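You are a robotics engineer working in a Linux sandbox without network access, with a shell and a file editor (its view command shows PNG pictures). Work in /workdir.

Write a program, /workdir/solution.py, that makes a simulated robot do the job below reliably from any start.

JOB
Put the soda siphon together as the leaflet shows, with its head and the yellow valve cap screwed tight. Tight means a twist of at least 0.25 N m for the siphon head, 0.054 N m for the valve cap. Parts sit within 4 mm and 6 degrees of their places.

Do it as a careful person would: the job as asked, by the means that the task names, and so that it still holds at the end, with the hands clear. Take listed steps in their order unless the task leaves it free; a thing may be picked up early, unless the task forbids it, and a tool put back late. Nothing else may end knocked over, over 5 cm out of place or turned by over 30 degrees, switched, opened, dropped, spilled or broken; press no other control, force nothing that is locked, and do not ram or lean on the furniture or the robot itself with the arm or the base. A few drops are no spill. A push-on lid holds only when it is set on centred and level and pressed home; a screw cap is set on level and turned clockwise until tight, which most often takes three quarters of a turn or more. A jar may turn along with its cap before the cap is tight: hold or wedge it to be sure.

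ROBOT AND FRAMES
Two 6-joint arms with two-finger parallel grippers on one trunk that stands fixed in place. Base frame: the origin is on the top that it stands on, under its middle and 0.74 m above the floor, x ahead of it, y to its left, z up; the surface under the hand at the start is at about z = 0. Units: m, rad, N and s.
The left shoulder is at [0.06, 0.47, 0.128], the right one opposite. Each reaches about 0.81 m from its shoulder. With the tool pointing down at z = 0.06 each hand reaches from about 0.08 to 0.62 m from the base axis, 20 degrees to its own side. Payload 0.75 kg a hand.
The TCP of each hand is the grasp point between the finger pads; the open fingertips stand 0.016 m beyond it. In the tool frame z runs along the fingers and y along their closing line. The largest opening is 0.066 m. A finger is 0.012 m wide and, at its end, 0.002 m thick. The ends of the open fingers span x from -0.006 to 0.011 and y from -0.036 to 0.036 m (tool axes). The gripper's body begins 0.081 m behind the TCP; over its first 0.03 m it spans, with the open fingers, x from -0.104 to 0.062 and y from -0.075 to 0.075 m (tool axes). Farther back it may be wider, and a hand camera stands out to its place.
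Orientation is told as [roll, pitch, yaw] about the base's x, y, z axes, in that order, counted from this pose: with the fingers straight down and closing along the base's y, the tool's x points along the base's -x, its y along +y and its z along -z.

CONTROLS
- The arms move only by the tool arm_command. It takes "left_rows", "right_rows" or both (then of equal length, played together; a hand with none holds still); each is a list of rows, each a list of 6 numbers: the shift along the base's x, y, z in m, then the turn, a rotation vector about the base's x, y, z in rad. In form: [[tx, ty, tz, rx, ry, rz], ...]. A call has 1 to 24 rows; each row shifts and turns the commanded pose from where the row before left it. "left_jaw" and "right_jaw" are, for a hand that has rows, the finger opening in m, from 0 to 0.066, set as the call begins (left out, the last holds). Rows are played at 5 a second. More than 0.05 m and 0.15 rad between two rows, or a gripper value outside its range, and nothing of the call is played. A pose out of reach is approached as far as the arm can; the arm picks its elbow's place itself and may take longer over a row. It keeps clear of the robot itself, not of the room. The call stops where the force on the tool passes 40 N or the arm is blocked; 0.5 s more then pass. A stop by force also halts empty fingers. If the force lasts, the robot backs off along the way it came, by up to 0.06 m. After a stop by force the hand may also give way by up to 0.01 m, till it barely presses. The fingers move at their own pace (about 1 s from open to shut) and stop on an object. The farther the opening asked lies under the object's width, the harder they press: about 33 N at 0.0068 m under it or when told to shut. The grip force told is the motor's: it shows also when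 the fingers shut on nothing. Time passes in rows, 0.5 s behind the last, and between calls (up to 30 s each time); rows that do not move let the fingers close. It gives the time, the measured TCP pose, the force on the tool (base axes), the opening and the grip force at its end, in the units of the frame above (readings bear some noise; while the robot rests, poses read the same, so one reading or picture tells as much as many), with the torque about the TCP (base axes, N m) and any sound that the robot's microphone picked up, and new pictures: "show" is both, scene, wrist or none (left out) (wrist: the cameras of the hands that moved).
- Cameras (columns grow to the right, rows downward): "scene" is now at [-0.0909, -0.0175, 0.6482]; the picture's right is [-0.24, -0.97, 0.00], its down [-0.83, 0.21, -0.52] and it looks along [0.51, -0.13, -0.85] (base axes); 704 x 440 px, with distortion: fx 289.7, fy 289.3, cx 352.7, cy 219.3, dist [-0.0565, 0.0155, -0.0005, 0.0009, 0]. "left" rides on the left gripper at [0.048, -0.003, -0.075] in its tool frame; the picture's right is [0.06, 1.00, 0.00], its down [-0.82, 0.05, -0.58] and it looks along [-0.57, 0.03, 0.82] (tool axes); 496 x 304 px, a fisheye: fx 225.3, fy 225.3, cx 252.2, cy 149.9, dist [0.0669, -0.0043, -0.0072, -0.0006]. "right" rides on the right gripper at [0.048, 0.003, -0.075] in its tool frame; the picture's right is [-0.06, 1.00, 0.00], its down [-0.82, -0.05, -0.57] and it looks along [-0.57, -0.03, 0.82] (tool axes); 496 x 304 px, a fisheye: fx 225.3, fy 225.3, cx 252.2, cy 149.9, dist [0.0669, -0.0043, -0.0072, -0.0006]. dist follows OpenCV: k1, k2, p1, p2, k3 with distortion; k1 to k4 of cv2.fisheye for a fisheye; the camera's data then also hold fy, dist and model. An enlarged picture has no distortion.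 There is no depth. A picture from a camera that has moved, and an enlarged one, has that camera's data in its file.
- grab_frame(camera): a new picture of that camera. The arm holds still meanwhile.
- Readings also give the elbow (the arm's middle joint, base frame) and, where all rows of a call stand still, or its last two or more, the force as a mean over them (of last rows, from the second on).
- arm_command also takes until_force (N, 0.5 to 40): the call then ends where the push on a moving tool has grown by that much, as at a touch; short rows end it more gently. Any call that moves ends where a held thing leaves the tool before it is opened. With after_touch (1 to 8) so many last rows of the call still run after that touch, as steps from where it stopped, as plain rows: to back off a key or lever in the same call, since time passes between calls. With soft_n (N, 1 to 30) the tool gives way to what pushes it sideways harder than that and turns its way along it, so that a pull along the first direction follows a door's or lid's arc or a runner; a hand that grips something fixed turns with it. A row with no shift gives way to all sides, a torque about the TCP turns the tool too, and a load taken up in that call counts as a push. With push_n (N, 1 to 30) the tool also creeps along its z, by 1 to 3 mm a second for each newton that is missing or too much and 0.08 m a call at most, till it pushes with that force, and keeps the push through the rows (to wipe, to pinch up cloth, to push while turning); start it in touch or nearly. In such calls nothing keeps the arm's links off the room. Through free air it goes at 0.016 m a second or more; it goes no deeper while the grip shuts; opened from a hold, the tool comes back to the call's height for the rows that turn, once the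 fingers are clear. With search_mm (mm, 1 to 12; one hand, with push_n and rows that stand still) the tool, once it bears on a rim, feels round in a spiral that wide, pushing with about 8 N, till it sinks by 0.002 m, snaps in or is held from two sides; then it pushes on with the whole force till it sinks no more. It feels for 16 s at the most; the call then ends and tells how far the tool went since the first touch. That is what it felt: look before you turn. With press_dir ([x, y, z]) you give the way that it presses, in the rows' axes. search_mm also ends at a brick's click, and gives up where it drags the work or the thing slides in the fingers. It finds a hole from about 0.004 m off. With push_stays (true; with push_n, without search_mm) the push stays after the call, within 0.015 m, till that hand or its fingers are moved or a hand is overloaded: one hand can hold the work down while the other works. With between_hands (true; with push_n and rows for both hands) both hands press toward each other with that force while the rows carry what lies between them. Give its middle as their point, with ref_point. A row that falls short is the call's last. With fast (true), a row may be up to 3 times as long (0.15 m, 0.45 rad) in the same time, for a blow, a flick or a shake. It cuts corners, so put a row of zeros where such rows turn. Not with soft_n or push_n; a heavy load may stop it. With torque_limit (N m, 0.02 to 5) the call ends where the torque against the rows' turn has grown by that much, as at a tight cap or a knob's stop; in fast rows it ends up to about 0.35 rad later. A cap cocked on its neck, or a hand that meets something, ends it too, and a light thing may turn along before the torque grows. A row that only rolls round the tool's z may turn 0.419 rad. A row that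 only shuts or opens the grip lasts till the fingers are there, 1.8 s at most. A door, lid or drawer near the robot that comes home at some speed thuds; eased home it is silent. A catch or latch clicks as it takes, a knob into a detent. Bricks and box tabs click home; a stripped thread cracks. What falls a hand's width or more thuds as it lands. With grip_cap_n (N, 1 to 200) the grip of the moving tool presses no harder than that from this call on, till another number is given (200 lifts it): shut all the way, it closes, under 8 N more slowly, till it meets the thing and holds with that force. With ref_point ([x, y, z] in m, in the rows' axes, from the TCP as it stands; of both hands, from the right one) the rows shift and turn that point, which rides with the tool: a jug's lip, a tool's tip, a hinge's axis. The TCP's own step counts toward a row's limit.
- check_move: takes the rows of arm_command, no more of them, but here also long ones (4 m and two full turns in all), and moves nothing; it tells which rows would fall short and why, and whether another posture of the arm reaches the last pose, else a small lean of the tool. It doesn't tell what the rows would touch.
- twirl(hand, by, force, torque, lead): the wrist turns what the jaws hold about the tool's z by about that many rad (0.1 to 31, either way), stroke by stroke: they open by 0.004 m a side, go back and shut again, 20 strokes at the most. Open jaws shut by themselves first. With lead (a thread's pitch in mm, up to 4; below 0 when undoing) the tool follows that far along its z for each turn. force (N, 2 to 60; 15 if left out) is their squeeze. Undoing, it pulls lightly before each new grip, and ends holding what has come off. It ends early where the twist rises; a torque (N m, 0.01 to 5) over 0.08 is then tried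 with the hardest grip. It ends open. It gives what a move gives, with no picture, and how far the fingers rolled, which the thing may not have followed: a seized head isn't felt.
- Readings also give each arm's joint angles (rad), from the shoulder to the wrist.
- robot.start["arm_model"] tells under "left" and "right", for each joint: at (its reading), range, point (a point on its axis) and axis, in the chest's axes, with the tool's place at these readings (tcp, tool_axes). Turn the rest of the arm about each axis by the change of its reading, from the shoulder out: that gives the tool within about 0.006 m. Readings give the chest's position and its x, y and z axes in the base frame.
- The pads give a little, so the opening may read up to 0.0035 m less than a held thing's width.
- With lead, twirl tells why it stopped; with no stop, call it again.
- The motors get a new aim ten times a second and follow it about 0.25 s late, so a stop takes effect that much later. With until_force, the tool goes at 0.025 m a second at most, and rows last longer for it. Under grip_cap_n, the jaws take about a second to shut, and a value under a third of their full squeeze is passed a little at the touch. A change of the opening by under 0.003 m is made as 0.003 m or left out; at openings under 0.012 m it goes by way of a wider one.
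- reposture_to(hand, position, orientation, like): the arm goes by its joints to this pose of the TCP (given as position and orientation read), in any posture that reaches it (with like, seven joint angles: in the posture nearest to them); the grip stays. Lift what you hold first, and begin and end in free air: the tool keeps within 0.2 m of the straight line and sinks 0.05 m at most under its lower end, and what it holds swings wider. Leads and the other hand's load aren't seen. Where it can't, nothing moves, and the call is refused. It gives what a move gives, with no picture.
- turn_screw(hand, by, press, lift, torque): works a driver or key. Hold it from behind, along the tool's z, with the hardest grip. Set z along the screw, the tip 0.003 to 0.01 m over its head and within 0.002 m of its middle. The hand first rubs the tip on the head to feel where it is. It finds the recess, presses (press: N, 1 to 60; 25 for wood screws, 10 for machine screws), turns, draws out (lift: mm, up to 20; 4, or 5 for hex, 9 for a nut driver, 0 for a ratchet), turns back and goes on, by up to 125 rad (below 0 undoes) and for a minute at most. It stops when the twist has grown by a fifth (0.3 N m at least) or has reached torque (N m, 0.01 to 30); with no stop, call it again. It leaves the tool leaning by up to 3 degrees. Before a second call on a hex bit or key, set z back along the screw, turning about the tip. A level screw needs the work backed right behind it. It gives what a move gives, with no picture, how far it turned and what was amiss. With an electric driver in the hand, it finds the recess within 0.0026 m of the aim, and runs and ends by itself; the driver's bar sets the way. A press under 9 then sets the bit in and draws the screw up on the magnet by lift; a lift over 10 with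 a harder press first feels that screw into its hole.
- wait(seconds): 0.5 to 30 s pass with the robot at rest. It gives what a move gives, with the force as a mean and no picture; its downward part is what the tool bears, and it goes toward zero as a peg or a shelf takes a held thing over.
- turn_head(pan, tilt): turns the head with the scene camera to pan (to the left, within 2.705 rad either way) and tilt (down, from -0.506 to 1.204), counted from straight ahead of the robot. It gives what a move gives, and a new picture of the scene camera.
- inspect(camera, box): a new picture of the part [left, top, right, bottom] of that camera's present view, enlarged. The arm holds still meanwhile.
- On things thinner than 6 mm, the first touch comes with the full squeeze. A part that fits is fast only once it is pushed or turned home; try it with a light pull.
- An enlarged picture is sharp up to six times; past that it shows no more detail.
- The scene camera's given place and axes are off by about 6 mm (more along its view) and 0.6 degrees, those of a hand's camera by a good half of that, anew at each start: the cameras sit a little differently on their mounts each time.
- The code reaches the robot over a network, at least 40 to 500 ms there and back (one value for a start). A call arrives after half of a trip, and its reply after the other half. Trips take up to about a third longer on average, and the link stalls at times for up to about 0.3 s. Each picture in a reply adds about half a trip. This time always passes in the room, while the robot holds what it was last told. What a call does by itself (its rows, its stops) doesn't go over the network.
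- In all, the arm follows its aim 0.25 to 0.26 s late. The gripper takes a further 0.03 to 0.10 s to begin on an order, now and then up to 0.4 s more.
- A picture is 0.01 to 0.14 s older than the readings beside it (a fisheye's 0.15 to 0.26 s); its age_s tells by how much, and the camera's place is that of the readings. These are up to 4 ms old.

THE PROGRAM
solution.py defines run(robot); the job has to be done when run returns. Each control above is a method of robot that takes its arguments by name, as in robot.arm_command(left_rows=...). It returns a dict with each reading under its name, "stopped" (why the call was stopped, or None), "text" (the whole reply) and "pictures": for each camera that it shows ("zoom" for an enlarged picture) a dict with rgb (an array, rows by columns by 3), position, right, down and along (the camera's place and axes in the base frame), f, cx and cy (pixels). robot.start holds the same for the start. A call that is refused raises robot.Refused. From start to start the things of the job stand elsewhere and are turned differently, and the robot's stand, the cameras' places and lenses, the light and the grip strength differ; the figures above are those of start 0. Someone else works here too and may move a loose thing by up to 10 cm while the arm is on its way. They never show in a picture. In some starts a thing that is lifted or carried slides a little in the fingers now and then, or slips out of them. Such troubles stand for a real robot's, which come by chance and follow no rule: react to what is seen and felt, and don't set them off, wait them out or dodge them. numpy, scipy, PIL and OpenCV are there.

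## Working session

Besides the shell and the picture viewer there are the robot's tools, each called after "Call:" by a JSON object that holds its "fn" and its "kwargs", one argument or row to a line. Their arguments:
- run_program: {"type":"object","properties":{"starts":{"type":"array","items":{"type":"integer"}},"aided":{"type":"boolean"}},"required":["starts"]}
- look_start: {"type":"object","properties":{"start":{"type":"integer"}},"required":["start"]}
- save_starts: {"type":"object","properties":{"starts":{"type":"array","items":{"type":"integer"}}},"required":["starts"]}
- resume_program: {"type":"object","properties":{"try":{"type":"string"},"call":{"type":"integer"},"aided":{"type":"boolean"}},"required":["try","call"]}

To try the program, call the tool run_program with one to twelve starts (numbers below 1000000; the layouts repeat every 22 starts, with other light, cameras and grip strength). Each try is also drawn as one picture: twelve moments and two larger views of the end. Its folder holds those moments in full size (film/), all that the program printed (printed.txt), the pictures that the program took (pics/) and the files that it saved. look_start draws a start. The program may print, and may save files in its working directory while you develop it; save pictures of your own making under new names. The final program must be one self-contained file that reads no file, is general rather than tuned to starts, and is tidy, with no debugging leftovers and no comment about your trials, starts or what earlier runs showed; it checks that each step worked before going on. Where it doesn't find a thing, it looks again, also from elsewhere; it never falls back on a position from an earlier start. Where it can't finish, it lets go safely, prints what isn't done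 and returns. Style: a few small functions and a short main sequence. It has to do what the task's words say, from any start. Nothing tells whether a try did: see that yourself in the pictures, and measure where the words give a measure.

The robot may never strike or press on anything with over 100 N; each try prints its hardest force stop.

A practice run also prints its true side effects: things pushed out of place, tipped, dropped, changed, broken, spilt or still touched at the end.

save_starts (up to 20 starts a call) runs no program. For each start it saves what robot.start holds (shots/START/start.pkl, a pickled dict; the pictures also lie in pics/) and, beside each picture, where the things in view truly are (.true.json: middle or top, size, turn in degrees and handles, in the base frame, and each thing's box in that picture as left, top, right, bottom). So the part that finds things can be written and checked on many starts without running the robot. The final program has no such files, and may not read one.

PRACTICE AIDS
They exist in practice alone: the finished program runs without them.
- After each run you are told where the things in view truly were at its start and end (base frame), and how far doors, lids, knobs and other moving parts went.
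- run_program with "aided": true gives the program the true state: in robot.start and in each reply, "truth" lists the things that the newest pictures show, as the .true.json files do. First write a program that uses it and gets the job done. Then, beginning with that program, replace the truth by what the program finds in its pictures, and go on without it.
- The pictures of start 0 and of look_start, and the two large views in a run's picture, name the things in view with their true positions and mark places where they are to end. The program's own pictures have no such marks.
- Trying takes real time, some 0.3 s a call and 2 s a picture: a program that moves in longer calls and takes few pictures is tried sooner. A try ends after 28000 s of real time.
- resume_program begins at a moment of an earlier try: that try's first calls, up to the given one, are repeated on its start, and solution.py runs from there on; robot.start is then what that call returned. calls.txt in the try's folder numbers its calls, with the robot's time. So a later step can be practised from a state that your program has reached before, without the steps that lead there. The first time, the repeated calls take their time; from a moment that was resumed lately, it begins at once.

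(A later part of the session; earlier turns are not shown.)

```bash
cd /workdir; tail -n +261 src/e_job.py; cat src/t1.py src/t3.py
```

```text
    the right hand can work on the bottle's top; gives whether it did."""
    bottle, arm = cell.bottle, cell.left
    shifts = np.array(sorted(product(*[np.linspace(-0.15, 0.15, 61)]*2, [0]), key=norm))
    places, loose = bottle.pose.p + shifts, cell.clutter([thing for thing in cell.things if thing is bottle or thing.parent])
    fault = overreach(cell, places) if part.parent else 0.133 - norm((places - part.pose.p)[:, :2])
    room = [gaps(np.c_[places - back*shifts + 0.03*Z, 0*fault + 0.046], loose) for back in (0, 0.5)]
    costs = 30*np.maximum(fault + 0.012, 0) + 6*norm(shifts) + (places[:, 0] < 0.125) + (room[0] < 0.02) + 3*(np.minimum(*room) < 0)
    shift = shifts[costs.argmin()]
    if fault[0] < 0 or not shift.any():
        return False
    cell.park(cell.right)
    hold_bottle(cell)
    start = arm.pose
    arm.glide(start.moved(0.01*Z), give=0.03)
    arm.glide(start.moved(0.01*Z + shift), step=5*MM, give=0.03)
    arm.glide(start.moved(shift - 0.001*Z))
    cell.shift_bottle(shift)
    let_go(arm, bottle, 0.06)
    return True


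def wind_back(arm, part):
    """Lets go of a threaded part, turns the hand back as far as it can, over a lever if there is one, and grips anew."""
    start = Pose(rotation(arc(arm.pose.z, -Z)) @ arm.pose.R, part.pose.p + (part.hold + part.pad[2])*Z)
    angles = np.linspace(arm.q[5] + STROKE, -1, 70)
    angle = next(a for a in angles if part.shape.round or abs(part.pose.R[:, 0] @ start.R @ rotation(-a*Z) @ Y) < 0.5)
    goal = start @ Pose(rotation(-angle*Z))
    arm.jaws(min(OPEN, part.width + 0.018))
    if not part.shape.round:
        arm.move(start.moved(0.052*Z), 0.012)
    arm.roll(-angle, 0.125)
    if not part.shape.round:
        arm.move(goal.moved(0.008*Z), 0.012)
    arm.glide(goal)
    clamp(arm, part, 0.84*part.width)


def twist(arm):
    return arm.reply[arm.side + '_wrist_torque'][2]


def pull_tight(arm, part):
    """Goes on turning in small steps; gives whether the twist came up to the part's torque."""
    twists = [0, 0, 0]
    while len(twists) < 27 and arm.aim[5] < STROKE + 0.15 and np.mean(twists[-3:]) < part.torque:
        arm.drive([arm.aim + np.r_[np.zeros(5), 0.007 + 0.04*part.torque]]*2)
        twists.append(twist(arm))
    return np.mean(twists[-3:]) >= part.torque


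def stroke(arm, part):
    """Turns a threaded part as far as the wrist goes; gives whether it got tight."""
    while (angle := min(STROKE - arm.aim[5], 1.9)) > 0.01:
        free = arm.roll(angle, 0.08, part.pitch*angle/(2*np.pi), torque_limit=0.03 + 0.3*part.torque)
        if arm.width < 0.84*part.width:
            raise Setback(f'the fingers slipped off the {part.name}')
        if (not free or twist(arm) > 0.11 + 0.3*part.torque) and pull_tight(arm, part):
            return True
    return False


def tighten(cell, arm, part, below):
    for count in range(10):
        if count or norm(arc(arm.pose.z, -Z)) > 0.06:
            wind_back(arm, part)
        angle, height, held = arm.q[5], rise(part), arm.pose.inv() @ part.pose
        tight = stroke(arm, part)
        height = 0 if tight else max(height - part.pitch*(arm.q[5] - angle)/(2*np.pi), 0)
        cell.shift_bottle((arm.pose(held.p) - seat_of(part, below))*[1, 1, 0])
        part.put(part.at(arm.pose @ held).upright(seat_of(part, below) + height*Z), cell.bottle)
        if tight:
            return
    raise Setback(f'the {part.name} does not get tight')


def start_thread(cell, part, below):
    """Sets a threaded part on its thread; gives whether the hand still holds it and can turn it."""
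    arm = fetch(cell, part, below)
    ready = can_turn(cell, arm, part, part.local.inv())
    set_on(cell, arm, part, below)
    arm.load, part.up = None, Z
    part.put(part.pose, cell.bottle)
    if not ready:
        let_go(arm, part, 0.05)
    return ready


def screw(cell, part, below):
    arm = cell.right
    if part.parent is cell.bottle or not start_thread(cell, part, below):
        make_room(cell, part)
        cell.park(cell.left)
        grasp(cell, part, choose_grip(cell, [arm], part))
    hold_bottle(cell)
    tighten(cell, arm, part, below)
    let_go(arm, part, 0.02 if part.shape.round else 0.055)
    let_go(cell.left, cell.bottle, 0.07)


# ---------------------------------------------------------------- finding things, and getting over setbacks

def attempt(action, *arguments):
    """Does something; gives whether it went through."""
    try:
        action(*arguments)
        return True
    except Setback as setback:
        print(f'Setback: {setback}.')
        return False


def get_ready(cell):
    for arm in cell.arms:
        arm.move(Pose(DOWN, arm.pose.p - 0.03*X + 0.03*np.sign(arm.shoulder[1])*Y), 0.02)
        cell.park(arm)
        arm.calibrate()


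def back_off(cell):
    """Gets both hands clear of everything; a part that is still held stays in the hand."""
    reply = cell.robot.wait(seconds=2)
    for arm in cell.right, cell.left:
        arm.read(reply)
        if (part := arm.load) and arm.width < EMPTY:
            arm.load, over_bottle = None, norm((part.pose.p - cell.bottle.pose.p)[:2]) < 0.08
            expect_seated(cell, part, cell.bottle)
            if not over_bottle:
                part.put(None)
        if arm.load:
            arm.glide(arm.pose.moved(np.clip(part.seat + part.entry + 0.012 - part.pose.p[2], 0, part.entry + 0.012)*Z), step=6*MM)
        elif gaps(np.r_[arm.pose.p, 0][None], cell.obstacles(arm))[0] < 0.012:
            arm.jaws(OPEN)
            arm.move(backed(arm.pose, 0.04))
    for arm in cell.arms:
        cell.park(arm)


def clear_hands(cell):
    back_off(cell)
    for arm in cell.arms:
        if arm.load:
            put_down(cell, arm)
            cell.park(arm)


def seek(cell, thing):
    for arm, spin in product(cell.arms, (0, 1.5, -1.5)):
        if not arm.load:
            cell.travel(arm, Pose(tool_axes(spin, 0), [0.15, 0.55*arm.shoulder[1], 0.3]))
            found = cell.locate(arm.camera, thing)
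            cell.park(arm)
            if found:
                return
    cell.dead_ends += 1
    raise Setback(f'the {thing.name} is nowhere to be seen')


def find(cell, thing):
    """Looks for a thing on the table with the scene camera; gives whether it was found."""
    stayed = thing.pose and cell.observe([cell.scene], [thing], thing.pose([thing.mark[0]*Z]), 2*thing.mark[1], True)
    return stayed or cell.locate(cell.scene, thing)


def find_on_bottle(cell, part, below):
    """Looks from two sides whether a part is on the bottle, however it is turned there; if not, it counts as lost."""
    for arm, tilt in (cell.left, -1.9), (cell.right, 0.7):
        expect_seated(cell, part, below)
        if not part.shape.round and (view := cell.scene.zoom(part.pose([0.04*Z]), 0.07)):
            trials = [scatter(view, part.at(part.pose.moved(0.003*Z, spin*Z)), 0.01, 0, 4, 2) for spin in SPINS]
            part.put(part.at(max(sum(trials, []), key=lambda trial: trial[0])[1]).upright(part.pose.p), cell.bottle)
        watch(cell, arm, cell.other(arm).pose, tilt)
        shown = shows_on_bottle(cell, part)
        cell.park(arm)
        if shown:
            return
    part.put(None)


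def survey(cell, part, below):
    """Starts over: frees the hands, unless the part is still well held, and finds everything anew."""
    slid = part.parent in cell.arms and part.parent.width > EMPTY and not attempt(look_at, cell, part.parent, part)
    (clear_hands if slid else back_off)(cell)
    if not find(cell, cell.bottle):
        seek(cell, cell.bottle)
    if part.parent is cell.bottle:
        find_on_bottle(cell, part, below)
    for thing in sorted(cell.things[1:], key=lambda thing: -thing.level - thing.shape.height):
        if not (thing.parent or find(cell, thing)) and thing is part:
            seek(cell, part)
    cell.place_block()


def fit_part(cell, part, below, afresh):
    if afresh or not (cell.bottle.pose and part.pose):
        survey(cell, part, below)
    if part.pitch:
        screw(cell, part, below)
    elif not (part.parent is cell.bottle and is_seated(cell, part)):
        stack(cell, part, below)
    if not (shows_on_bottle(cell, part) and is_seated(cell, part)):
        raise Setback(f'the {part.name} is not seen in its place')
    part.level, part.fitted, part.tracked = part.seat, True, False


def run(robot):
    cell = Cell(robot)
    bottle, sleeve, ring, tube, head, cap = cell.things
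    any(attempt(get_ready, cell) for _ in range(2))
    for part, below in (sleeve, bottle), (ring, sleeve), (tube, ring), (head, bottle), (cap, head):
        if not any(attempt(fit_part, cell, part, below, number > 0) for number in range(10) if cell.dead_ends < 2):
            print('Not fitted:', ', '.join(thing.name for thing in cell.things[1:] if not thing.fitted))
            break
    any(attempt(clear_hands, cell) for _ in range(2))




STATE, STEPS = None, slice(0, 5)


DROP = {'neck sleeve': 1, 'sealing ring': 1, 'riser tube': 1, 'siphon head': 1, 'valve cap': 1}
_follow0 = Arm.follow
def follow0(self, path):
    part = self.load
    if part and DROP.get(part.name) and len(path) > 12:
        DROP[part.name] -= 1
        rng = np.random.default_rng(int(1e4*sum(self.robot.start['right_position'])) % 1000 + len(part.name))
        n = int(len(path)*rng.uniform(0.25, 0.8))
        aims = [q - self.offset + lead(q, 0) for q in path]
        self.drive(aims[:n])
        self.send(aims[n:n + 3], **{self.side + '_jaw': min(OPEN, self.width + 0.012)})
        self.jaws(0.)
        say('FORCED DROP', part.name, (part.pose.p*1e3).round(0))
        raise Setback('forced drop')
    _follow0(self, path)
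Arm.follow = follow0
```

```bash
cd /workdir; export OMP_NUM_THREADS=1 OPENBLAS_NUM_THREADS=1; nproc; cat dev/dryall.py | head -50; cat dev/drydrop.py | head -60; cat src/debug.py | head -170
```

```text
1
import sys; sys.path.insert(0,'/workdir/dev')
import dry, numpy as np, time
from multiprocessing import Pool
np.set_printoptions(precision=2,suppress=True,linewidth=200)
dry.LIM=.008
def job(k):
    out=[]
    def tweak(G,T,S):
        G['say']=out.append
    s=dry.dry(k,tweak=tweak)
    return s+'\n   '+', '.join(out)
with Pool(2) as p:
    for s in p.imap(job,[int(a) for a in sys.argv[1:]] or range(22)): print(s,flush=True)
"""Dry runs with a part dropped to a random place: python3 dev/drydrop.py part(1-5) seeds..."""
import sys; sys.path.insert(0,'/workdir/dev')
import dry, numpy as np, time
from multiprocessing import Pool
np.set_printoptions(precision=2,suppress=True,linewidth=200)
dry.LIM=-.001
FIX={1000:(13,(.074,.056),np.arctan2(.47,.88)),1001:(4,(.072,-.32),np.pi/2)}
def job(a):
    n,seed=a; out=[]; rng=np.random.default_rng(seed*7+n); k=FIX[seed][0] if seed in FIX else int(rng.integers(22))
    def tweak(G,T,S):
        Pose,Cell,Z,norm,rot=G['Pose'],G['Cell'],G['Z'],G['norm'],G['Rotation']
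        G['say']=lambda s: out.append(s.split()[1] if s[:3]!='bot' else s)
        G['STEPS']=slice(n-1,n); true={}
        def settle(t,R,xy):
            twins=[*t.twins(True),*t.twins(False)][::1]; twins=[w for w in twins if w.sunk==-1 and not (t.name=='riser tube' and abs(w.up[2])>.1)]
            f=(lambda w: abs(w.up[2]-R[2,2])) if t.shape.round else (lambda w: norm(w.up-R[2]))
            w=min(twins,key=f); up=w.up if not t.shape.round else np.r_[G['unit'](R[2,:2])*norm(w.up[:2]),w.up[2]]
            err=np.degrees(norm(G['arc'](R@up,Z))); R=G['rotation'](G['arc'](R@up,Z))@R
            true[t.name]=(Pose(R,[*xy,w.level]),up,w.level); return err
        _loc=Cell.locate
        def locate(s,cam,t):
            if t.name not in true: return _loc(s,cam,t)
            t.pose,t.up,t.level=true[t.name]; t.sunk=-1.; return True
        Cell.locate=locate
        _travel=Cell.travel
        def travel(s,arm,goal):
            t=arm.load
            if t and t.name not in true:
                cl=s.clutter([t])
                while 1:
                    tilt,roll=t.falls[0 if t.name=='riser tube' or rng.random()<.5 else rng.integers(len(t.falls))]
                    spin=rng.uniform(0,6.28); xy=np.array([rng.normal(.2,.11),rng.normal(.1 if n<4 else -.15,.17)])
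                    if seed in FIX: xy,spin=np.array(FIX[seed][1]),FIX[seed][2]; tilt,roll=t.falls[0]
                    R=rot.from_euler('ZYZ',[spin,*np.radians([tilt,roll])]).as_matrix(); xy=xy-R[:2,2]*np.mean(t.balls,0)[2]*1e-3
                    settle(t,R,xy)
                    if seed in FIX or xy[0]>-.06 and G['gaps'](G['placed'](true[t.name][0],t.balls),cl).min()>-.002: break
                out.append(f"DROP {tilt},{roll} at {xy} spin {np.degrees(spin):.0f} gap {G['gaps'](G['placed'](true[t.name][0],t.balls),cl).min()*1e3:.0f}")
                arm.width=0; raise G['Setback']('dropped')
            _travel(s,arm,goal)
        Cell.travel=travel
        _let=G['let_go']
        def let_go(arm,t,d):
            if not t.pose:
                P=arm.pose@S['local']; e=settle(t,P.R,P.p[:2]); out.append(f"PUT {P.p} tilt {np.degrees(np.arccos(P.R[2,2])):.0f} off {e:.0f}")
            _let(arm,t,d)
        G['let_go']=let_go
        _put=G['put_down']
        def put_down(cell,arm): S['local']=arm.load.local; _put(cell,arm)
        G['put_down']=put_down
        G['shows_on_bottle']=lambda cell,t: t.name not in true or S.get('on')
        _set=G['set_on']
        def set_on(*a): _set(*a); S['on']=1
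        G['set_on']=set_on
        _sv=G['survey']
        def survey(cell,part,below):
            if not cell.bottle.pose:
                _sv(cell,part,below)
                for t in cell.things[1:n]: t.pose=Pose(np.eye(3),cell.bottle.pose.p+t.seat*Z); t.sunk=-1.; t.level=t.seat; t.fitted=True; t.put(t.pose,cell.bottle)
            else: _sv(cell,part,below)
        G['survey']=survey


# ================================================================ DEBUG
import pickle, time, os, traceback
np.set_printoptions(precision=2, suppress=True, linewidth=200)
CASES = []
LOG, DBG = [], dict(n=0, truth={}, t=0, f=open('log.txt', 'w', buffering=1))
NAMES = {'bottle': 'siphon bottle'}
T0 = time.time()
def say(*a): print(f"[{DBG['n']:3d} {DBG['t']:4.0f}s {time.time()-T0:4.0f}w {time.process_time():3.0f}c]", *a, file=DBG['f'])
class Rec:
    def __init__(s, robot):
        s.robot, s.start, s.Refused = robot, robot.start, robot.Refused; s.note(robot.start)
    def note(s, r):
        for t in r.get('truth') or []: DBG['truth'][t['name']] = dict(t, n=DBG['n'])
        DBG['t'] = r.get('time', DBG['t'])
    def __getattr__(s, name):
        if name.startswith('__'): raise AttributeError(name)
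        def f(**k):
            DBG['n'] += 1
            r = getattr(s.robot, name)(**k); s.note(r)
            LOG.append((name, k, {a: b for a, b in r.items() if a != 'pictures'}))
            extra = [l[:230] for l in r['text'].split('\n') if l and not l.startswith(('left_', 'right_', 'chest', 'head pan', 'time', 'truth')) and 'joints allow' not in l and 'stops so far' not in l]
            if name not in ('inspect', 'turn_head', 'grab_frame') and (extra or r['stopped']): say('   !!', name, r['stopped'], extra)
            return r
        return f
    def __reduce__(s): return (str, ('robot',))
def tru(thing):
    t = DBG['truth'].get(NAMES.get(thing.name, thing.name))
    return t and f"true {np.array(t['centre'])*1e3} z{t['foot_top_z']} tilt {t['tilt']} yaw {t['yaw']} @{t['n']}"
def est(thing):
    z = thing.shape.corners[:, 1]
    return f"{thing.name} est {np.round(thing.pose([0, 0, (z.min()+z.max())/2])*1e3, 1)} tilt {np.degrees(arc(Z, thing.pose.z))[:2]}"
def draw(view, body, name, text):
    im = (255*(view.rgb/255.)**0.7).astype(np.uint8)[..., ::-1].copy()
    m = view.match(body, 2)
    for p, e, c in zip(view.project(body.pose(m.points)), misfit(m), m.weights) if m.body else ():
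        cv2.circle(im, tuple(int(v) for v in np.round(p*16)), 16, (0, 255, 0) if abs(e) < 1.2 and c > .2 else (255, 0, 255), -1, cv2.LINE_AA, 4)
    cv2.putText(im, text, (3, 16), 0, 0.55, (0, 255, 255), 2)
    cv2.imwrite(name, im, [cv2.IMWRITE_JPEG_QUALITY, 85])
_search = search
def search(view, body, doubt, lean):
    DBG['deep'] = DBG.get('deep', 0) + 1
    try: M = _search(view, body, doubt, lean)
    finally: DBG['deep'] -= 1
    hits, m = M.score, M if M.body else None
    name = getattr(body, 'name', 'fingers').split()[-1]
    d = norm(m.body.pose(m.points.mean(0)) - body.pose(m.points.mean(0)))*1e3 if m and len(m.points) else -1
    if m: DBG.setdefault('seen', []).append(f"{view.eye.name[0]}.{name[:3]} {hits*100:.0f}/{m and len(m.points) or 0} d{d:.1f}/{doubt*1e3:.0f}")
    if m: draw(view, m.body, f"o{DBG['n']:03d}_{view.eye.name}_{name}.jpg", f"{DBG['n']} {view.eye.name} {name} {hits:.2f}")
    return M
_absorb = Tracker.absorb
def absorb(self, match):
    r = _absorb(self, match)
    if not r: DBG.setdefault('seen', []).append(f'ODDS {match.view.eye.name[0]}.{match.body.name.split()[-1][:3]}')
    return r
Tracker.absorb = absorb
def mid(thing):
    if thing.name == 'bottle': return thing.pose([0, 0, .111])*1e3
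    z = thing.shape.corners[:, 1]; return thing.pose([0, 0, (z.min()+z.max())/2])*1e3
_observe = Cell.observe
def observe(self, cameras, things, *a, **k):
    DBG['seen'] = ['AFRESH']*(a[2:] == (True,)); r = _observe(self, cameras, things, *a, **k); s = ''
    for t in [t for t in self.things if t.parent is self.bottle and things == [self.bottle]][-1:] or things[-1:]:
        T = DBG['truth'].get(NAMES.get(t.name, t.name)); B = DBG['truth'].get('siphon bottle')
        if t is self.bottle and len(things) > 1: continue
        s += f" | {np.round(mid(t) - (self.bottle.pose.p*1e3 if self.bottle.pose else 0), 1)} tilt {np.degrees(arc(Z, t.pose.z))[:2].round(1)}"
        if T and B: s += f" true {np.array(T['centre'])*1e3 - np.array(B['centre'])*[1e3, 1e3, 0]} {T['tilt']} y{T['yaw']}"
    say('  see', ', '.join(DBG['seen']), s, *[f'off{np.degrees(a.offset).round(1)}' for a in self.arms if a.camera is cameras[0]])
    return r
Cell.observe = observe
_locate = Cell.locate
def locate(self, camera, thing):
    DBG['seen'] = []; r = _locate(self, camera, thing); T = DBG['truth'].get(NAMES.get(thing.name, thing.name))
    say('  locate', ', '.join(DBG['seen']), r and (mid(thing).round(0), round(np.degrees(np.arctan2(thing.pose.R[1, 0], thing.pose.R[0, 0])) - 90)), T and (np.array(T['centre'])*1e3, T['yaw']))
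    return r
Cell.locate = locate
_follow, _glide = Arm.follow, Arm.glide
def follow(self, path):
    start = self.pose
    try: _follow(self, path)
    finally:
        goal = self.frames(path[-1])[-1]; e = self.pose - goal
        say(f"{self.side} move by {((goal.p-start.p)*1e3).round(0)} to {(goal.p*1e3).round(0)} err {(e[:3]*1e3).round(1)} {np.degrees(e[3:]).round(1)} q {self.q} w {self.width}")
_drive = Arm.drive
def drive(self, aims):
    _drive(self, aims); DBG.setdefault('trace', []).append((self.pose, 0))
Arm.drive = drive
def glide(self, goal, point=np.zeros(3), *a, **k):
    DBG['trace'] = []; start = self.pose(point); ok = _glide(self, goal, point, *a, **k)
    e = np.array([p(point) - goal(point) for p, _ in DBG['trace']]).reshape(-1, 3)*1e3; al = unit(goal(point) - start)
    side = norm(e - np.outer(e @ al, al))
    say(f"{self.side} glide by {((goal(point)-start)*1e3).round(1)} err {((self.pose(point)-goal(point))*1e3).round(1)} {np.degrees((self.pose-goal)[3:]).round(1)} left {' '.join(f'{v:.0f}' for v in -e @ al)} side {' '.join(f'{v:.1f}' for v in side)} F {self.reply[self.side+'_force']} w {self.width}")
    return ok
Arm.follow, Arm.glide = follow, glide
_jaws = Arm.jaws
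def jaws(self, opening, **k):
    _jaws(self, opening, **k); say(self.side, 'jaws', opening, k, '->', self.width, self.reply[self.side + '_gripper_force'])
Arm.jaws = jaws
def checkpoint(cell, name):
    say('==== checkpoint', name, 'call', DBG['n'])
    P = lambda p: p and (p.R.tolist(), p.p.tolist()); N = lambda o: o and getattr(o, 'name', None) or o and o.side
    S = dict(n=DBG['n'], scene=P(cell.scene.pose), arms=[dict(offset=a.offset.tolist(), aim=a.aim.tolist(), mount=P(a.mount), load=N(a.load)) for a in cell.arms],
             things=[dict(pose=P(t.pose), local=P(t.local), parent=N(t.parent), sunk=t.sunk, squash=t.squash.tolist(), level=t.level, fitted=t.fitted, up=t.up.tolist(), handled=t.handled) for t in cell.things], block=P(cell.block), cov=cell.tracker.covariance.tolist())
    open(f'cp_{DBG["n"]}_{name.split()[-1]}.txt', 'w').write(repr(S))
def restore(robot, S):
    robot.start = dict(robot.wait(seconds=.5), pictures={c: robot.grab_frame(camera=c)['pictures'][c] for c in ('left', 'right')})
    cell = _Cell(robot); P = lambda p: p and Pose(*p); cell.scene.pose = P(S['scene'])
    N = {None: None, 'left': cell.left, 'right': cell.right, **{t.name: t for t in cell.things}}
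    for t, s in zip(cell.things, S['things']): t.pose, t.local, t.parent, t.sunk, t.squash = P(s['pose']), P(s['local']), N[s['parent']], s['sunk'], np.array(s['squash']); t.level, t.fitted, t.up, t.handled = s['level'], s['fitted'], np.array(s.get('up', Z)), s.get('handled', s['fitted']); t.held = t.hold
    cell.block = P(S.get('block')) or cell.block
    if 'cov' in S: cell.tracker.covariance = np.array(S['cov'])
    for a, s in zip(cell.arms, S['arms']):
        a.offset, a.aim, a.mount, a.load = np.array(s['offset']), np.array(s['aim']), P(s['mount']), N[s['load']]; a.read(robot.start)
    DBG['n'] += S['n']
    return cell
def gripword(g): return f"{g.arm.side[0]}{g.cost:.0f}" + (f"@{np.arccos(-0.999*g.pose.z[2])*np.sign(-g.pose.R[2, 0]):.1f}" if g.proper else f"M{g.hold*1e3:.0f}")
_choose = choose_grip
def choose_grip(cell, arms, part, below=None):
    g = _choose(cell, arms, part, below); say('grip', part.name, gripword(g), 'up', part.up); return g
_seated = is_seated
def is_seated(cell, part):
    e = part.pose - part.upright(seat_of(part, cell.bottle)); say('seated', e[:3]*1e3, e[3:]); return _seated(cell, part)
_roll = Arm.roll
def roll(self, angle, pace, *a, **k):
    r = _roll(self, angle, pace, *a, **k); say(f'roll {angle:.2f} q6 {self.q[5]:.3f} lag {self.aim[5]-self.q[5]:.3f} T {twist(self)}', r); return r
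Arm.roll = roll
_pull = pull_tight
def pull_tight(arm, part):
    n = len(LOG); r = _pull(arm, part); say(f'pull q6 {arm.q[5]:.3f}', [l[2]['right_wrist_torque'][2] for l in LOG[n:]], r); return r
_wind = wind_back
def tell(part):
    R = DBG['cell'].right; T = DBG['truth'].get(part.name); b = DBG['truth'].get('siphon bottle')
    say(f"q6 {R.q[5]:.3f} T {R.reply['right_wrist_torque'][2]} LT {R.reply['left_wrist_torque'][2]} Fz {R.reply['right_force'][2]} z {part.pose.p[2]*1e3:.1f} w {R.width}", T and (T['foot_top_z'], T['yaw'], T['tilt']) or '', b and b['yaw'])
def wind_back(arm, part): tell(part); _wind(arm, part)
_tighten = tighten
def tighten(cell, arm, part, below): checkpoint(cell, 'held'); _tighten(cell, arm, part, below); tell(part)
_attempt = attempt
def attempt(action, *arguments):
    def loud(*a):
        try: action(*a)
        except Setback as s: say('SETBACK', s); raise
    return _attempt(loud, *arguments)
_fit = fit_part
def fit_part(cell, part, below, afresh):
    if part.name in list(KINDS)[1:][STEPS]:
        if not afresh: checkpoint(cell, part.name)
        _fit(cell, part, below, afresh)
_ready, _Cell = get_ready, Cell
def get_ready(cell): STATE or _ready(cell)
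def Cell(robot):
    DBG['cell'] = restore(robot, STATE) if STATE else _Cell(robot); return DBG['cell']
_run = run
def run(robot):
    pickle.dump(dict(robot.start), open('start.pkl', 'wb'))
    try: _run(Rec(robot))
    except Exception: say(traceback.format_exc()); print(traceback.format_exc()[-600:])
    finally:
        pickle.dump(LOG, open('log.pkl', 'wb'))
```

```bash
cd /workdir; export OMP_NUM_THREADS=1 OPENBLAS_NUM_THREADS=1; time timeout 560 python3 dev/dryall.py 1 14 20 0 2>&1 | cut -c1-600
```

```text
1: t391 cpu 59 route 42 bottle moved [-0. -0.] [] sleeve:50/161/302 ring:52/143/278 tube:36/325/482 head:37/158/289 cap:60/158/316
   sleeve l0@0.6, ring l3@0.6, tube l0@1.1, head r2@0.0, cap r4@0.0
14: t654 cpu 132 route 87 bottle moved [10. 15.] ['Setback: the valve cap has to be taken anew.', 'Setback: the valve cap has to be taken anew.', 'Setback: the valve cap has to be taken anew.', 'Setback: the valve cap has to be taken anew.', 'Setback: the valve cap has to be taken anew.', 'Setback: the valve cap has to be taken anew.', 'Setback: the valve cap has to be taken anew.', 'Setback: the valve cap has to be taken anew.', 'Setback: the valve cap has to be taken anew.', 'Setback: the valve cap has to be taken anew.', 'Not fitted: valve cap'] sleeve:50/154/304 ring:50/134/282 tube:41/314
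   sleeve l0@0.6, ring l3@0.6, tube l0@1.1, head r6@0.0, head r3@0.0, cap r22M9, cap r22M9, cap r22M9, cap r22M9, cap r22M9, cap r22M9, cap r22M9, cap r22M9, cap r22M9, cap r22M9
20: t428 cpu 67 route 46 bottle moved [-15.  20.] [] sleeve:62/151/302 ring:57/141/292 tube:40/315/475 head:49/129/282 cap:71/140/315
   sleeve l1@0.8, ring l3@0.7, tube l0@1.3, head r3@0.0, head r2@0.0, cap r4@0.0
0: t388 cpu 63 route 44 bottle moved [0. 0.] [] sleeve:49/159/313 ring:52/142/287 tube:42/319/483 head:42/149/288 cap:69/143/317
   sleeve l0@0.6, ring l3@0.6, tube l0@1.1, head r2@0.0, cap r4@0.0
real	3m10.806s
user	5m20.039s
sys	0m1.140s
```

```bash
cd /workdir; sed -i "s/^DROP = .*/DROP = {'siphon head': 1, 'valve cap': 1}/" src/t3.py; ./build.sh src/e_job.py src/t1.py src/t3.py src/debug.py; cat dev/lg.sh
```

```text
1649 solution.py
#!/bin/bash
# lg.sh run from to [width]
awk -v a=$2 -v b=$3 '{n=$0; sub(/^\[ */,"",n); n=n+0; if (n>=a && n<=b) print}' /workdir/runs/$1/log.txt | sed -E 's/^\[ *([0-9]+)[^]]*\]/\1/; s/ left ([-0-9]+ )*side [0-9. ]*/ /; s/ q \[[^]]*\]//; s/  +/ /g' | cut -c1-${4:-300}
```

Call:
{"fn": "run_program", "kwargs": {
  "starts": [400,401,402,403]
}}

```text
start 400: the program ran to its end; ended at 1607 s after 1033 calls; force stops 0; side effects: none; picture: runs/028_start400/film.png
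truly, at the start (base frame, m): siphon bottle middle [0.141, -0.037, 0.111], turned -110.0 degrees; neck sleeve middle [0.162, 0.261, 0.034], turned -73.0 degrees; sealing ring middle [0.182, 0.194, 0.035], turned -73.0 degrees; riser tube middle [0.203, 0.127, 0.108], turned -73.0 degrees; siphon head middle [0.123, -0.144, 0.036], turned -84.0 degrees; valve cap middle [0.017, -0.304, 0.009], turned -53.0 degrees; drying block middle [0.182, 0.194, 0.017], turned -73.0 degrees; leaflet middle [0.414, -0.347, 0.133], turned -71.0 degrees
truly, at the end (base frame, m): siphon bottle middle [0.155, -0.058, 0.111], turned -126.0 degrees; neck sleeve middle [0.156, -0.058, 0.2], turned -67.0 degrees; sealing ring middle [0.156, -0.057, 0.228], turned -48.0 degrees; riser tube middle [0.156, -0.057, 0.147], turned -16.0 degrees; siphon head middle [0.156, -0.057, 0.241], turned 120.0 degrees; valve cap middle [0.155, -0.058, 0.275], turned -141.0 degrees; leaflet middle [0.414, -0.347, 0.133], turned -71.0 degrees; drying block middle [0.182, 0.195, 0.017], turned -73.0 degrees
Setback: forced drop.
Setback: forced drop.

start 401: the program ran to its end; ended at 1949 s after 722 calls; force stops 0; side effects: siphon head is still touched; picture: runs/028_start401/film.png
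truly, at the start (base frame, m): siphon bottle middle [0.198, -0.095, 0.111], turned -124.0 degrees; neck sleeve middle [0.135, 0.242, 0.034], turned -94.0 degrees; sealing ring middle [0.13, 0.172, 0.035], turned -94.0 degrees; riser tube middle [0.126, 0.102, 0.108], turned -94.0 degrees; siphon head middle [0.027, -0.153, 0.036], turned -83.0 degrees; valve cap middle [0.185, -0.261, 0.009], turned -126.0 degrees; leaflet middle [0.41, -0.347, 0.133], turned -86.0 degrees
truly, at the end (base frame, m): siphon bottle middle [0.198, -0.095, 0.111], turned -124.0 degrees; neck sleeve middle [0.197, -0.095, 0.2], turned -4.0 degrees; sealing ring middle [0.197, -0.095, 0.228], turned -16.0 degrees; riser tube middle [0.198, -0.095, 0.147], turned -12.0 degrees; siphon head middle [0.114, -0.342, 0.032], turned 88.0 degrees; valve cap middle [0.189, -0.263, 0.009], turned -125.0 degrees; leaflet middle [0.41, -0.347, 0.133], turned -86.0 degrees; drying block middle [0.13, 0.172, 0.017], turned -94.0 degrees
Setback: forced drop.
Setback: the siphon head is nowhere to be seen.
Setback: the siphon head is nowhere to be seen.
Not fitted: siphon head, valve cap

start 402: the program ran to its end; ended at 2619 s after 1403 calls; force stops 0; side effects: none; picture: runs/028_start402/film.png
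truly, at the start (base frame, m): siphon bottle middle [0.178, -0.054, 0.111], turned -76.0 degrees; neck sleeve middle [0.145, 0.258, 0.034], turned -60.0 degrees; sealing ring middle [0.181, 0.198, 0.035], turned -60.0 degrees; riser tube middle [0.216, 0.138, 0.108], turned -60.0 degrees; siphon head middle [0.147, -0.192, 0.036], turned -67.0 degrees; valve cap middle [0.051, -0.318, 0.009], turned -54.0 degrees; leaflet middle [0.405, -0.352, 0.133], turned -87.0 degrees; drying block middle [0.181, 0.198, 0.017], turned -60.0 degrees
truly, at the end (base frame, m): siphon bottle middle [0.175, -0.05, 0.111], turned -107.0 degrees; neck sleeve middle [0.174, -0.05, 0.2], turned 175.0 degrees; sealing ring middle [0.174, -0.05, 0.228], turned -54.0 degrees; riser tube middle [0.175, -0.05, 0.147], turned -24.0 degrees; siphon head middle [0.175, -0.049, 0.241], turned 162.0 degrees; valve cap middle [0.106, -0.234, 0.01], turned -50.0 degrees; leaflet middle [0.405, -0.352, 0.133], turned -87.0 degrees; drying block middle [0.181, 0.198, 0.017], turned -60.0 degrees
Setback: forced drop.
Setback: the siphon head is not where it was seen.
Setback: forced drop.
Setback: the valve cap does not go down into its place.
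Setback: the valve cap does not go down into its place.
Setback: the valve cap does not go down into its place.
Setback: the valve cap does not go down into its place.
Setback: the valve cap does not go down into its place.
Setback: the valve cap does not go down into its place.
Setback: the valve cap does not go down into its place.
Setback: the valve cap does not go down into its place.
Setback: the valve cap does not go down into its place.
Not fitted: valve cap

start 403: the program ran to its end; ended at 1883 s after 796 calls; force stops 0; side effects: none; picture: runs/028_start403/film.png
truly, at the start (base frame, m): siphon bottle middle [0.121, -0.024, 0.111], turned -115.0 degrees; neck sleeve middle [0.026, 0.245, 0.034], turned -99.0 degrees; sealing ring middle [0.015, 0.176, 0.035], turned -99.0 degrees; riser tube middle [0.004, 0.107, 0.108], turned -99.0 degrees; siphon head middle [0.076, -0.207, 0.036], turned -100.0 degrees; valve cap middle [0.086, -0.272, 0.009], turned -117.0 degrees; leaflet middle [0.395, -0.38, 0.133], turned -76.0 degrees
truly, at the end (base frame, m): siphon bottle middle [0.126, 0.022, 0.111], turned -116.0 degrees; neck sleeve middle [0.127, 0.022, 0.2], turned -116.0 degrees; sealing ring middle [0.127, 0.023, 0.228], turned -109.0 degrees; riser tube middle [0.127, 0.022, 0.147], turned -89.0 degrees; siphon head middle [0.197, -0.147, 0.043], turned -65.0 degrees; valve cap middle [0.086, -0.272, 0.009], turned -117.0 degrees; leaflet middle [0.395, -0.38, 0.133], turned -76.0 degrees
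Setback: the siphon head is not where it was seen.
Setback: the right arm was stopped (stopped in row 9 (right hand): the held thing left the tool; the commanded pose is now the measured one).
Setback: the siphon head is nowhere to be seen.
Setback: the siphon head is nowhere to be seen.
Not fitted: siphon head, valve cap
```

```bash
cd /workdir; grep -n "FORCED\|SETBACK\|checkpoint" runs/028_start401/log.txt | cut -c1-160; n=$(grep "FORCED" runs/028_start401/log.txt | sed -E 's/^\[ *([0-9]+).*/\1/' | head -1); dev/lg.sh 028_start401 $((n-5)) $((n+200)) 420 | head -50
```

```text
9:[ 13   28s   28w   4c] ==== checkpoint neck sleeve call 13
46:[130  191s  261w  38c] ==== checkpoint sealing ring call 130
76:[212  331s  446w  60c] ==== checkpoint riser tube call 212
112:[349  525s  720w  86c] ==== checkpoint siphon head call 349
128:[389  602s  788w  94c] FORCED DROP siphon head [  70. -137.  202.]
130:[389  602s  788w  94c] SETBACK forced drop
152:[558 1287s 2018w 602c] SETBACK the siphon head is nowhere to be seen
173:[721 1946s 3083w 1097c] SETBACK the siphon head is nowhere to be seen
384 right glide by [ 0. 0. 15.] err [-0.6 0. -0.2] [ 0.3 0.2 -0.1] F [0.1, -0.7, -2.3] w 0.0493
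386 see r.hea 80/348 d0.2/8 | [-170.7 -58.3 50.5] tilt [ 0.4 -0. ] off[-0. -0.4 0.1 -0.2 0.6 0.9]
388 !! arm_command None ['heard: thud']
389 right jaws 0.0 {} -> 0.0 21.1
389 FORCED DROP siphon head [ 70. -137. 202.]
389 right move by [170. 58. 251.] to [197. -97. 292.] err [-124.8 -35.5 -64.3] [-11.1 5.9 3.9] w 0.0
389 SETBACK forced drop
393 right move by [ 148. -318. 102.] to [ 220. -450. 330.] err [-0.4 2.4 0. ] [-0.1 0.3 0. ] w 0.0
395 see AFRESH, s.rin 91/69 d1.1/27, s.bot 89/198 d1.2/6, s.tub 85/49 d0.2/5 | [ -0.4 -0.4 146.5] tilt [ 0. -0.2]
417 locate s.hea 11/348 d3.4/15, s.hea 9/361 d3.5/15, s.hea 14/378 d4.3/15, s.hea 12/394 d1.0/15, s.hea 11/427 d0.4/15, s.hea 12/461 d0.9/15, s.hea 16/425 d2.0/15, s.hea 20/412 d6.0/15, s.hea 13/376 d2.1/15, s.hea 13/472 d2.3/15, s.hea 10/387 d5.5/15, s.hea 12/369 d3.2/15, s.hea 7/516 d1.7/15, s.hea 6/562 d1.6/15, s.hea 12/433 d4.3/15, s.hea 15/430 d5.0/15, s.hea 16/360 d9.7/15, s.hea 20/341 d2.1/15, s.hea 18/341 d1.
419 left move by [-119. -191. 24.] to [150. 258. 300.] err [1.5 0.2 1.4] [ 0.1 -0.7 -0.4] w 0.0356
441 locate l.hea 13/269 d4.3/15, l.hea 12/277 d5.5/15, l.hea 40/51 d2.6/15, l.hea 26/26 d2.4/15, l.hea 36/59 d2.2/15, l.hea 5/38 d5.3/15, l.hea 9/148 d3.5/15, l.hea 2/36 d2.2/15, l.hea 6/437 d13.0/15, l.hea 8/431 d3.6/15, l.hea 18/138 d1.4/15, l.hea 15/98 d1.2/15, l.hea 11/407 d5.8/15, l.hea 5/386 d13.9/15, l.hea 23/29 d10.1/15, l.hea 5/117 d3.5/15, l.hea 10/170 d2.5/15, l.hea 17/120 d10.2/15, l.hea 20/76 d7.4/15, l.
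443 left move by [119. 191. -31.] to [270. 450. 270.] err [-2.9 0. -0.7] [-0.4 0.3 0.3] w 0.0356
445 left move by [-117. -192. 31.] to [150. 258. 300.] err [ 1.9 -1.6 -1.1] [ 0.9 0.4 -0.2] w 0.0356
464 locate l.hea 3/203 d2.9/15, l.hea 8/197 d5.2/15, l.hea 5/124 d6.2/15, l.hea 27/29 d0.9/15, l.hea 9/389 d3.5/15, l.hea 5/446 d3.4/15, l.hea 10/362 d2.2/15, l.hea 6/368 d2.7/15, l.hea 12/363 d4.4/15, l.hea 9/335 d1.3/15, l.hea 5/345 d1.0/15, l.hea 6/369 d2.9/15, l.hea 7/310 d2.8/15, l.hea 9/387 d3.7/15, l.hea 6/344 d3.2/15, l.hea 8/382 d3.2/15, l.hea 8/153 d2.0/15, l.hea 8/157 d1.3/15, l.hea 8/154 d2.3/15, l.hea 8/
466 left move by [118. 193. -29.] to [270. 450. 270.] err [-1. 0.9 2.6] [-0.4 0.5 0.1] w 0.0356
468 left move by [-119. -192. 27.] to [150. 258. 300.] err [ 2.4 -2. -3.2] [0.7 0.2 0.2] w 0.0356
488 locate l.hea 4/184 d2.8/15, l.hea 3/176 d2.9/15, l.hea 13/17 d15.4/15, l.hea 12/284 d8.2/15, l.hea 2/16 d9.0/15, l.hea 4/22 d9.4/15, l.hea 9/389 d6.5/15, l.hea 12/356 d3.8/15, l.hea 2/59 d1.6/15, l.hea 0/31 d5.9/15, l.hea 6/31 d3.5/15, l.hea 5/110 d3.9/15, l.hea 7/143 d2.4/15, l.hea 10/145 d3.3/15, l.hea 9/142 d4.4/15, l.hea 4/167 d2.3/15, l.hea 7/157 d1.2/15, l.hea 6/140 d2.6/15, l.hea 3/147 d3.8/15, l.hea 6/166
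490 left move by [118. 193. -27.] to [270. 450. 270.] err [-0. 2.2 0.8] [ 0.2 -0.2 -0.1] w 0.0356
492 right move by [-70. 189. -30.] to [ 150. -258. 300.] err [-0.2 1.3 -0.9] [-0.3 -0.1 0. ] w 0.0
511 locate r.hea 6/43 d1.9/15, r.hea 26/94 d2.9/15, r.hea 16/229 d2.8/15, r.hea 15/193 d2.1/15, r.hea 21/430 d4.4/15, r.hea 19/419 d3.9/15, r.hea 20/390 d3.4/15, r.hea 20/397 d4.4/15, r.hea 7/134 d1.6/15, r.hea 9/143 d3.3/15, r.hea 30/133 d3.5/15, r.hea 30/149 d1.2/15, r.hea 7/286 d4.7/15, r.hea 9/315 d2.5/15, r.hea 17/200 d2.0/15, r.hea 9/246 d4.3/15, r.hea 10/263 d4.9/15, r.hea 21/162 d3.5/15, r.hea 16/299 d3.6/15,
513 right move by [ 70. -193. 31.] to [ 220. -450. 330.] err [ 0.9 -0.1 0.2] [ 0.3 -0. 0.3] w 0.0
515 right move by [-71. 192. -30.] to [ 150. -258. 300.] err [ 0. 0.2 -0.2] [ 0.1 0.1 -0.3] w 0.0
537 locate r.hea 8/64 d1.6/15, r.hea 22/249 d2.8/15, r.hea 16/271 d1.3/15, r.hea 4/295 d0.8/15, r.hea 4/310 d0.9/15, r.hea 11/178 d2.1/15, r.hea 6/164 d2.4/15, r.hea 1/43 d5.8/15, r.hea 2/28 d2.8/15, r.hea 14/328 d2.2/15, r.hea 14/352 d1.7/15, r.hea 4/11 d5.4/15, r.hea 6/11 d2.7/15, r.hea 5/9 d5.1/15, r.hea 7/12 d2.0/15, r.hea 7/13 d2.2/15, r.hea 4/11 d5.3/15, r.hea 14/208 d3.0/15, r.hea 11/252 d3.6/15, r.hea 11/211 
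539 right move by [ 70. -192. 30.] to [ 220. -450. 330.] err [ 0.3 -0.7 1.5] [-0. 0.2 0.2] w 0.0
541 right move by [-70. 192. -32.] to [ 150. -258. 300.] err [-0.1 -0.5 0.2] [-0.7 -0. -0. ] w 0.0
556 locate r.hea 10/124 d4.3/15, r.hea 5/123 d2.9/15, r.hea 6/130 d4.6/15, r.hea 8/123 d3.9/15, r.hea 17/421 d2.5/15, r.hea 16/415 d6.8/15, r.hea 10/138 d3.4/15, r.hea 4/235 d3.3/15, r.hea 8/374 d3.9/15, r.hea 15/104 d2.9/15, r.hea 14/118 d3.4/15, r.hea 13/114 d4.8/15, r.hea 12/108 d4.8/15, r.hea 11/127 d2.8/15, r.hea 16/103 d2.7/15, r.hea 21/311 d9.0/15, r.hea 24/306 d10.0/15, r.hea 21/307 d8.1/15, r.hea 13/358 d5.8
558 right move by [ 70. -191. 30.] to [ 220. -450. 330.] err [-0.5 -0.2 -0.9] [-0.1 0.9 -0.1] w 0.0
558 SETBACK the siphon head is nowhere to be seen
561 see AFRESH, s.rin 89/68 d1.2/28, s.bot 91/201 d1.3/6, s.tub 82/54 d0.4/5 | [ -0.3 -0.4 146.5] tilt [ 0. -0.1]
583 locate s.hea 11/325 d3.0/15, s.hea 11/336 d0.4/15, s.hea 11/385 d2.7/15, s.hea 13/394 d3.0/15, s.hea 12/432 d3.1/15, s.hea 12/457 d1.8/15, s.hea 19/410 d1.0/15, s.hea 16/419 d3.1/15, s.hea 15/400 d3.4/15, s.hea 13/490 d2.0/15, s.hea 9/372 d8.3/15, s.hea 10/374 d3.0/15, s.hea 7/502 d0.9/15, s.hea 11/493 d3.0/15, s.hea 13/456 d4.4/15, s.hea 16/350 d6.4/15, s.hea 20/356 d3.4/15, s.hea 16/353 d3.3/15, s.hea 15/350 d4
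585 left move by [-119. -194. 27.] to [150. 258. 300.] err [-0.3 0.1 0.2] [ 0.6 -0.3 -0.1] w 0.0356
```

View /workdir/runs/028_start401/film.png

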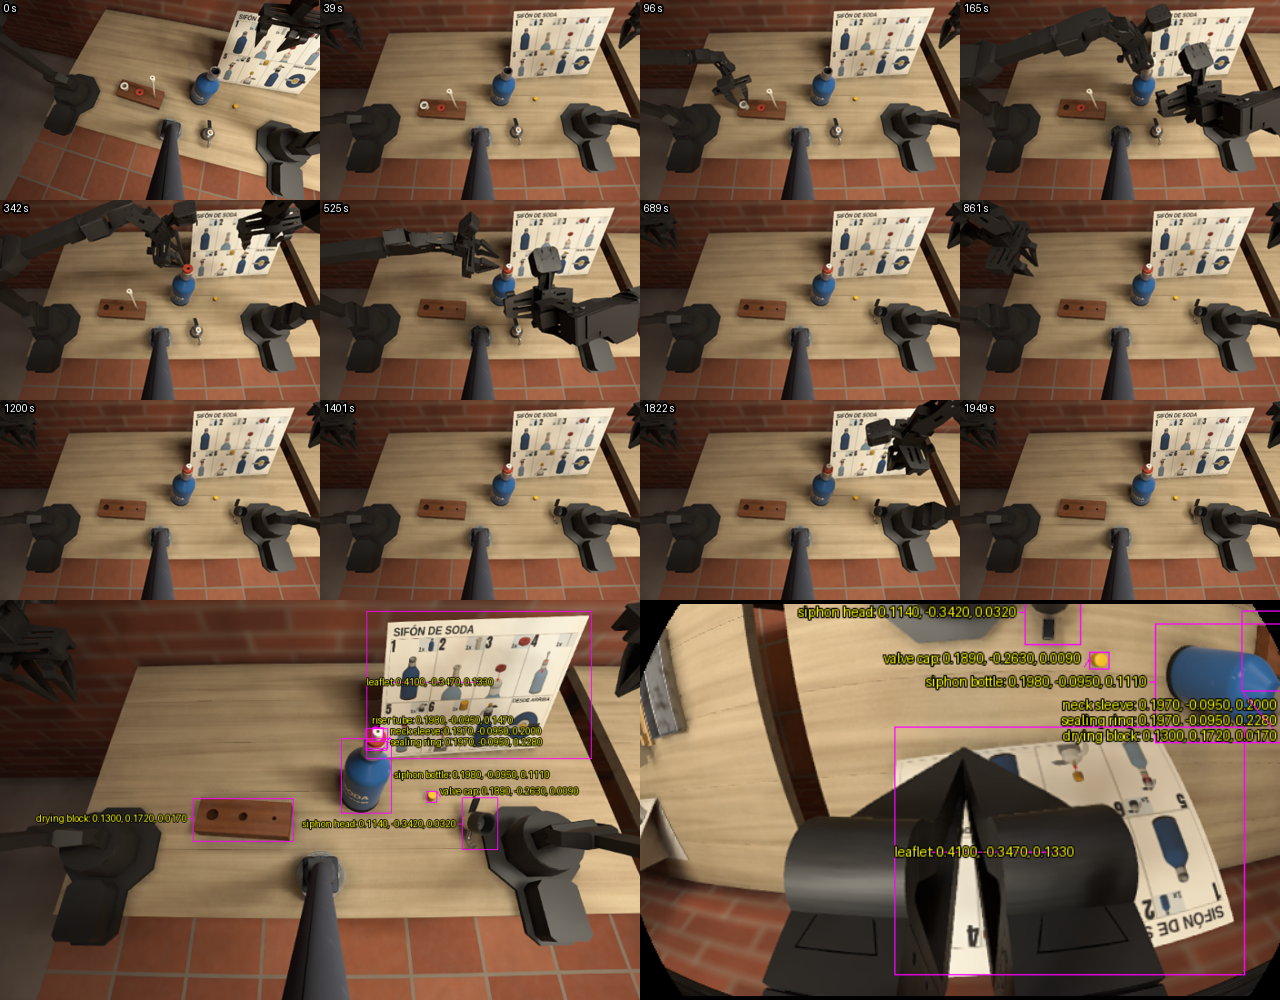

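```bash
cd /workdir; for r in 402 403; do grep -n "FORCED\|SETBACK\|checkpoint\|grip " runs/028_start$r/log.txt | cut -c1-160; done; grep -n "FORCED\|SETBACK\|checkpoint\|grip " runs/028_start400/log.txt | cut -c1-160
```

```text
9:[ 15   35s   34w   4c] ==== checkpoint neck sleeve call 15
16:[ 29   38s   62w  10c] grip neck sleeve l1@0.6 up [0. 0. 1.]
46:[124  180s  245w  34c] ==== checkpoint sealing ring call 124
47:[124  180s  245w  34c] grip sealing ring l4@0.5 up [0. 0. 1.]
76:[206  315s  425w  61c] ==== checkpoint riser tube call 206
77:[206  315s  426w  61c] grip riser tube l0@1.0 up [0. 0. 1.]
112:[350  492s  669w  83c] ==== checkpoint siphon head call 350
113:[350  492s  669w  83c] grip siphon head r2@0.0 up [0. 0. 1.]
127:[388  564s  736w  93c] FORCED DROP siphon head [   9. -226.   49.]
129:[388  564s  736w  93c] SETBACK forced drop
132:[392  569s  748w  97c] SETBACK the siphon head is not where it was seen
143:[436  708s  961w 173c] grip siphon head r4@-1.8 up [ 0.07 -0.98 -0.21]
174:[575  933s 1251w 225c] grip siphon head r4@0.0 up [0. 0. 1.]
184:[604  974s 1284w 228c] grip bottle l2@-1.6 up [0. 0. 1.]
194:[630 1011s 1364w 234c] ==== checkpoint held call 630
244:[709 1191s 1881w 238c] ==== checkpoint valve cap call 709
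245:[709 1191s 1881w 238c] grip valve cap r7@-0.0 up [0. 0. 1.]
260:[753 1272s 1959w 245c] FORCED DROP valve cap [  41. -205.  163.]
262:[753 1272s 1959w 245c] SETBACK forced drop
266:[772 1290s 2002w 255c] grip valve cap r7@-1.2 up [-1. -0.  0.]
294:[852 1432s 2228w 301c] SETBACK the valve cap does not go down into its place
316:[915 1564s 2485w 348c] SETBACK the valve cap does not go down into its place
338:[981 1705s 2694w 396c] SETBACK the valve cap does not go down into its place
360:[1046 1848s 2906w 451c] SETBACK the valve cap does not go down into its place
382:[1111 1980s 3098w 495c] SETBACK the valve cap does not go down into its place
404:[1177 2117s 3305w 544c] SETBACK the valve cap does not go down into its place
426:[1240 2252s 3506w 591c] SETBACK the valve cap does not go down into its place
448:[1304 2387s 3708w 637c] SETBACK the valve cap does not go down into its place
470:[1367 2523s 3918w 686c] SETBACK the valve cap does not go down into its place
9:[ 13   26s   25w   4c] ==== checkpoint neck sleeve call 13
16:[ 27   29s   48w   8c] grip neck sleeve l0@0.6 up [0. 0. 1.]
46:[122  149s  206w  24c] ==== checkpoint sealing ring call 122
47:[122  149s  207w  24c] grip sealing ring l3@0.5 up [0. 0. 1.]
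76:[197  260s  357w  44c] ==== checkpoint riser tube call 197
77:[197  260s  357w  44c] grip riser tube l0@0.9 up [0. 0. 1.]
112:[347  432s  622w  67c] ==== checkpoint siphon head call 347
113:[347  432s  622w  67c] grip siphon head r3@0.6 up [0. 0. 1.]
119:[355  458s  650w  73c] SETBACK the siphon head is not where it was seen
125:[368  488s  685w  83c] grip siphon head r4@0.6 up [0. 0. 1.]
126:[368  488s  685w  83c] grip bottle l2@-1.6 up [0. 0. 1.]
141:[422  551s  795w  87c] grip siphon head r3@0.6 up [0. 0. 1.]
156:[480  632s  872w  97c] SETBACK the right arm was stopped (stopped in row 9 (right hand): the held thing left the tool; the commanded pose is now the measure
178:[640 1257s 1868w 588c] SETBACK the siphon head is nowhere to be seen
199:[795 1880s 2823w 1090c] SETBACK the siphon head is nowhere to be seen
9:[ 15   33s   31w   4c] ==== checkpoint neck sleeve call 15
16:[ 32   36s   62w  12c] grip neck sleeve l0@0.6 up [0. 0. 1.]
46:[126  152s  219w  31c] ==== checkpoint sealing ring call 126
47:[126  152s  219w  31c] grip sealing ring l3@0.5 up [0. 0. 1.]
76:[212  264s  368w  48c] ==== checkpoint riser tube call 212
77:[212  264s  369w  49c] grip riser tube l0@0.9 up [0. 0. 1.]
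112:[342  415s  613w  76c] ==== checkpoint siphon head call 342
113:[342  415s  613w  76c] grip siphon head r3@0.6 up [0. 0. 1.]
115:[344  431s  625w  78c] grip bottle l2@-1.6 up [0. 0. 1.]
130:[400  492s  709w  82c] grip siphon head r3@0.6 up [0. 0. 1.]
144:[440  559s  775w  93c] FORCED DROP siphon head [ 143. -210.  104.]
146:[440  559s  775w  93c] SETBACK forced drop
151:[460  621s  875w 140c] grip siphon head r4@1.6 up [ 0.33  0.92 -0.21]
182:[562  788s 1125w 191c] grip bottle l2@-1.6 up [0. 0. 1.]
198:[616  857s 1234w 198c] grip siphon head r3@-0.0 up [0. 0. 1.]
208:[651  897s 1270w 201c] grip bottle l3@-1.6 up [0. 0. 1.]
218:[692  943s 1368w 206c] ==== checkpoint held call 692
268:[754 1097s 1848w 210c] ==== checkpoint valve cap call 754
269:[754 1097s 1848w 211c] grip valve cap r4@0.0 up [0. 0. 1.]
284:[794 1169s 1911w 217c] FORCED DROP valve cap [  95. -232.  200.]
286:[794 1169s 1911w 217c] SETBACK forced drop
290:[813 1187s 1952w 227c] grip valve cap r5@-1.2 up [-1.  0.  0.]
317:[894 1330s 2142w 258c] grip valve cap r36@-0.0 up [0. 0. 1.]
327:[924 1366s 2173w 260c] grip bottle l3@-1.6 up [0. 0. 1.]
337:[956 1407s 2284w 266c] ==== checkpoint held call 956
```

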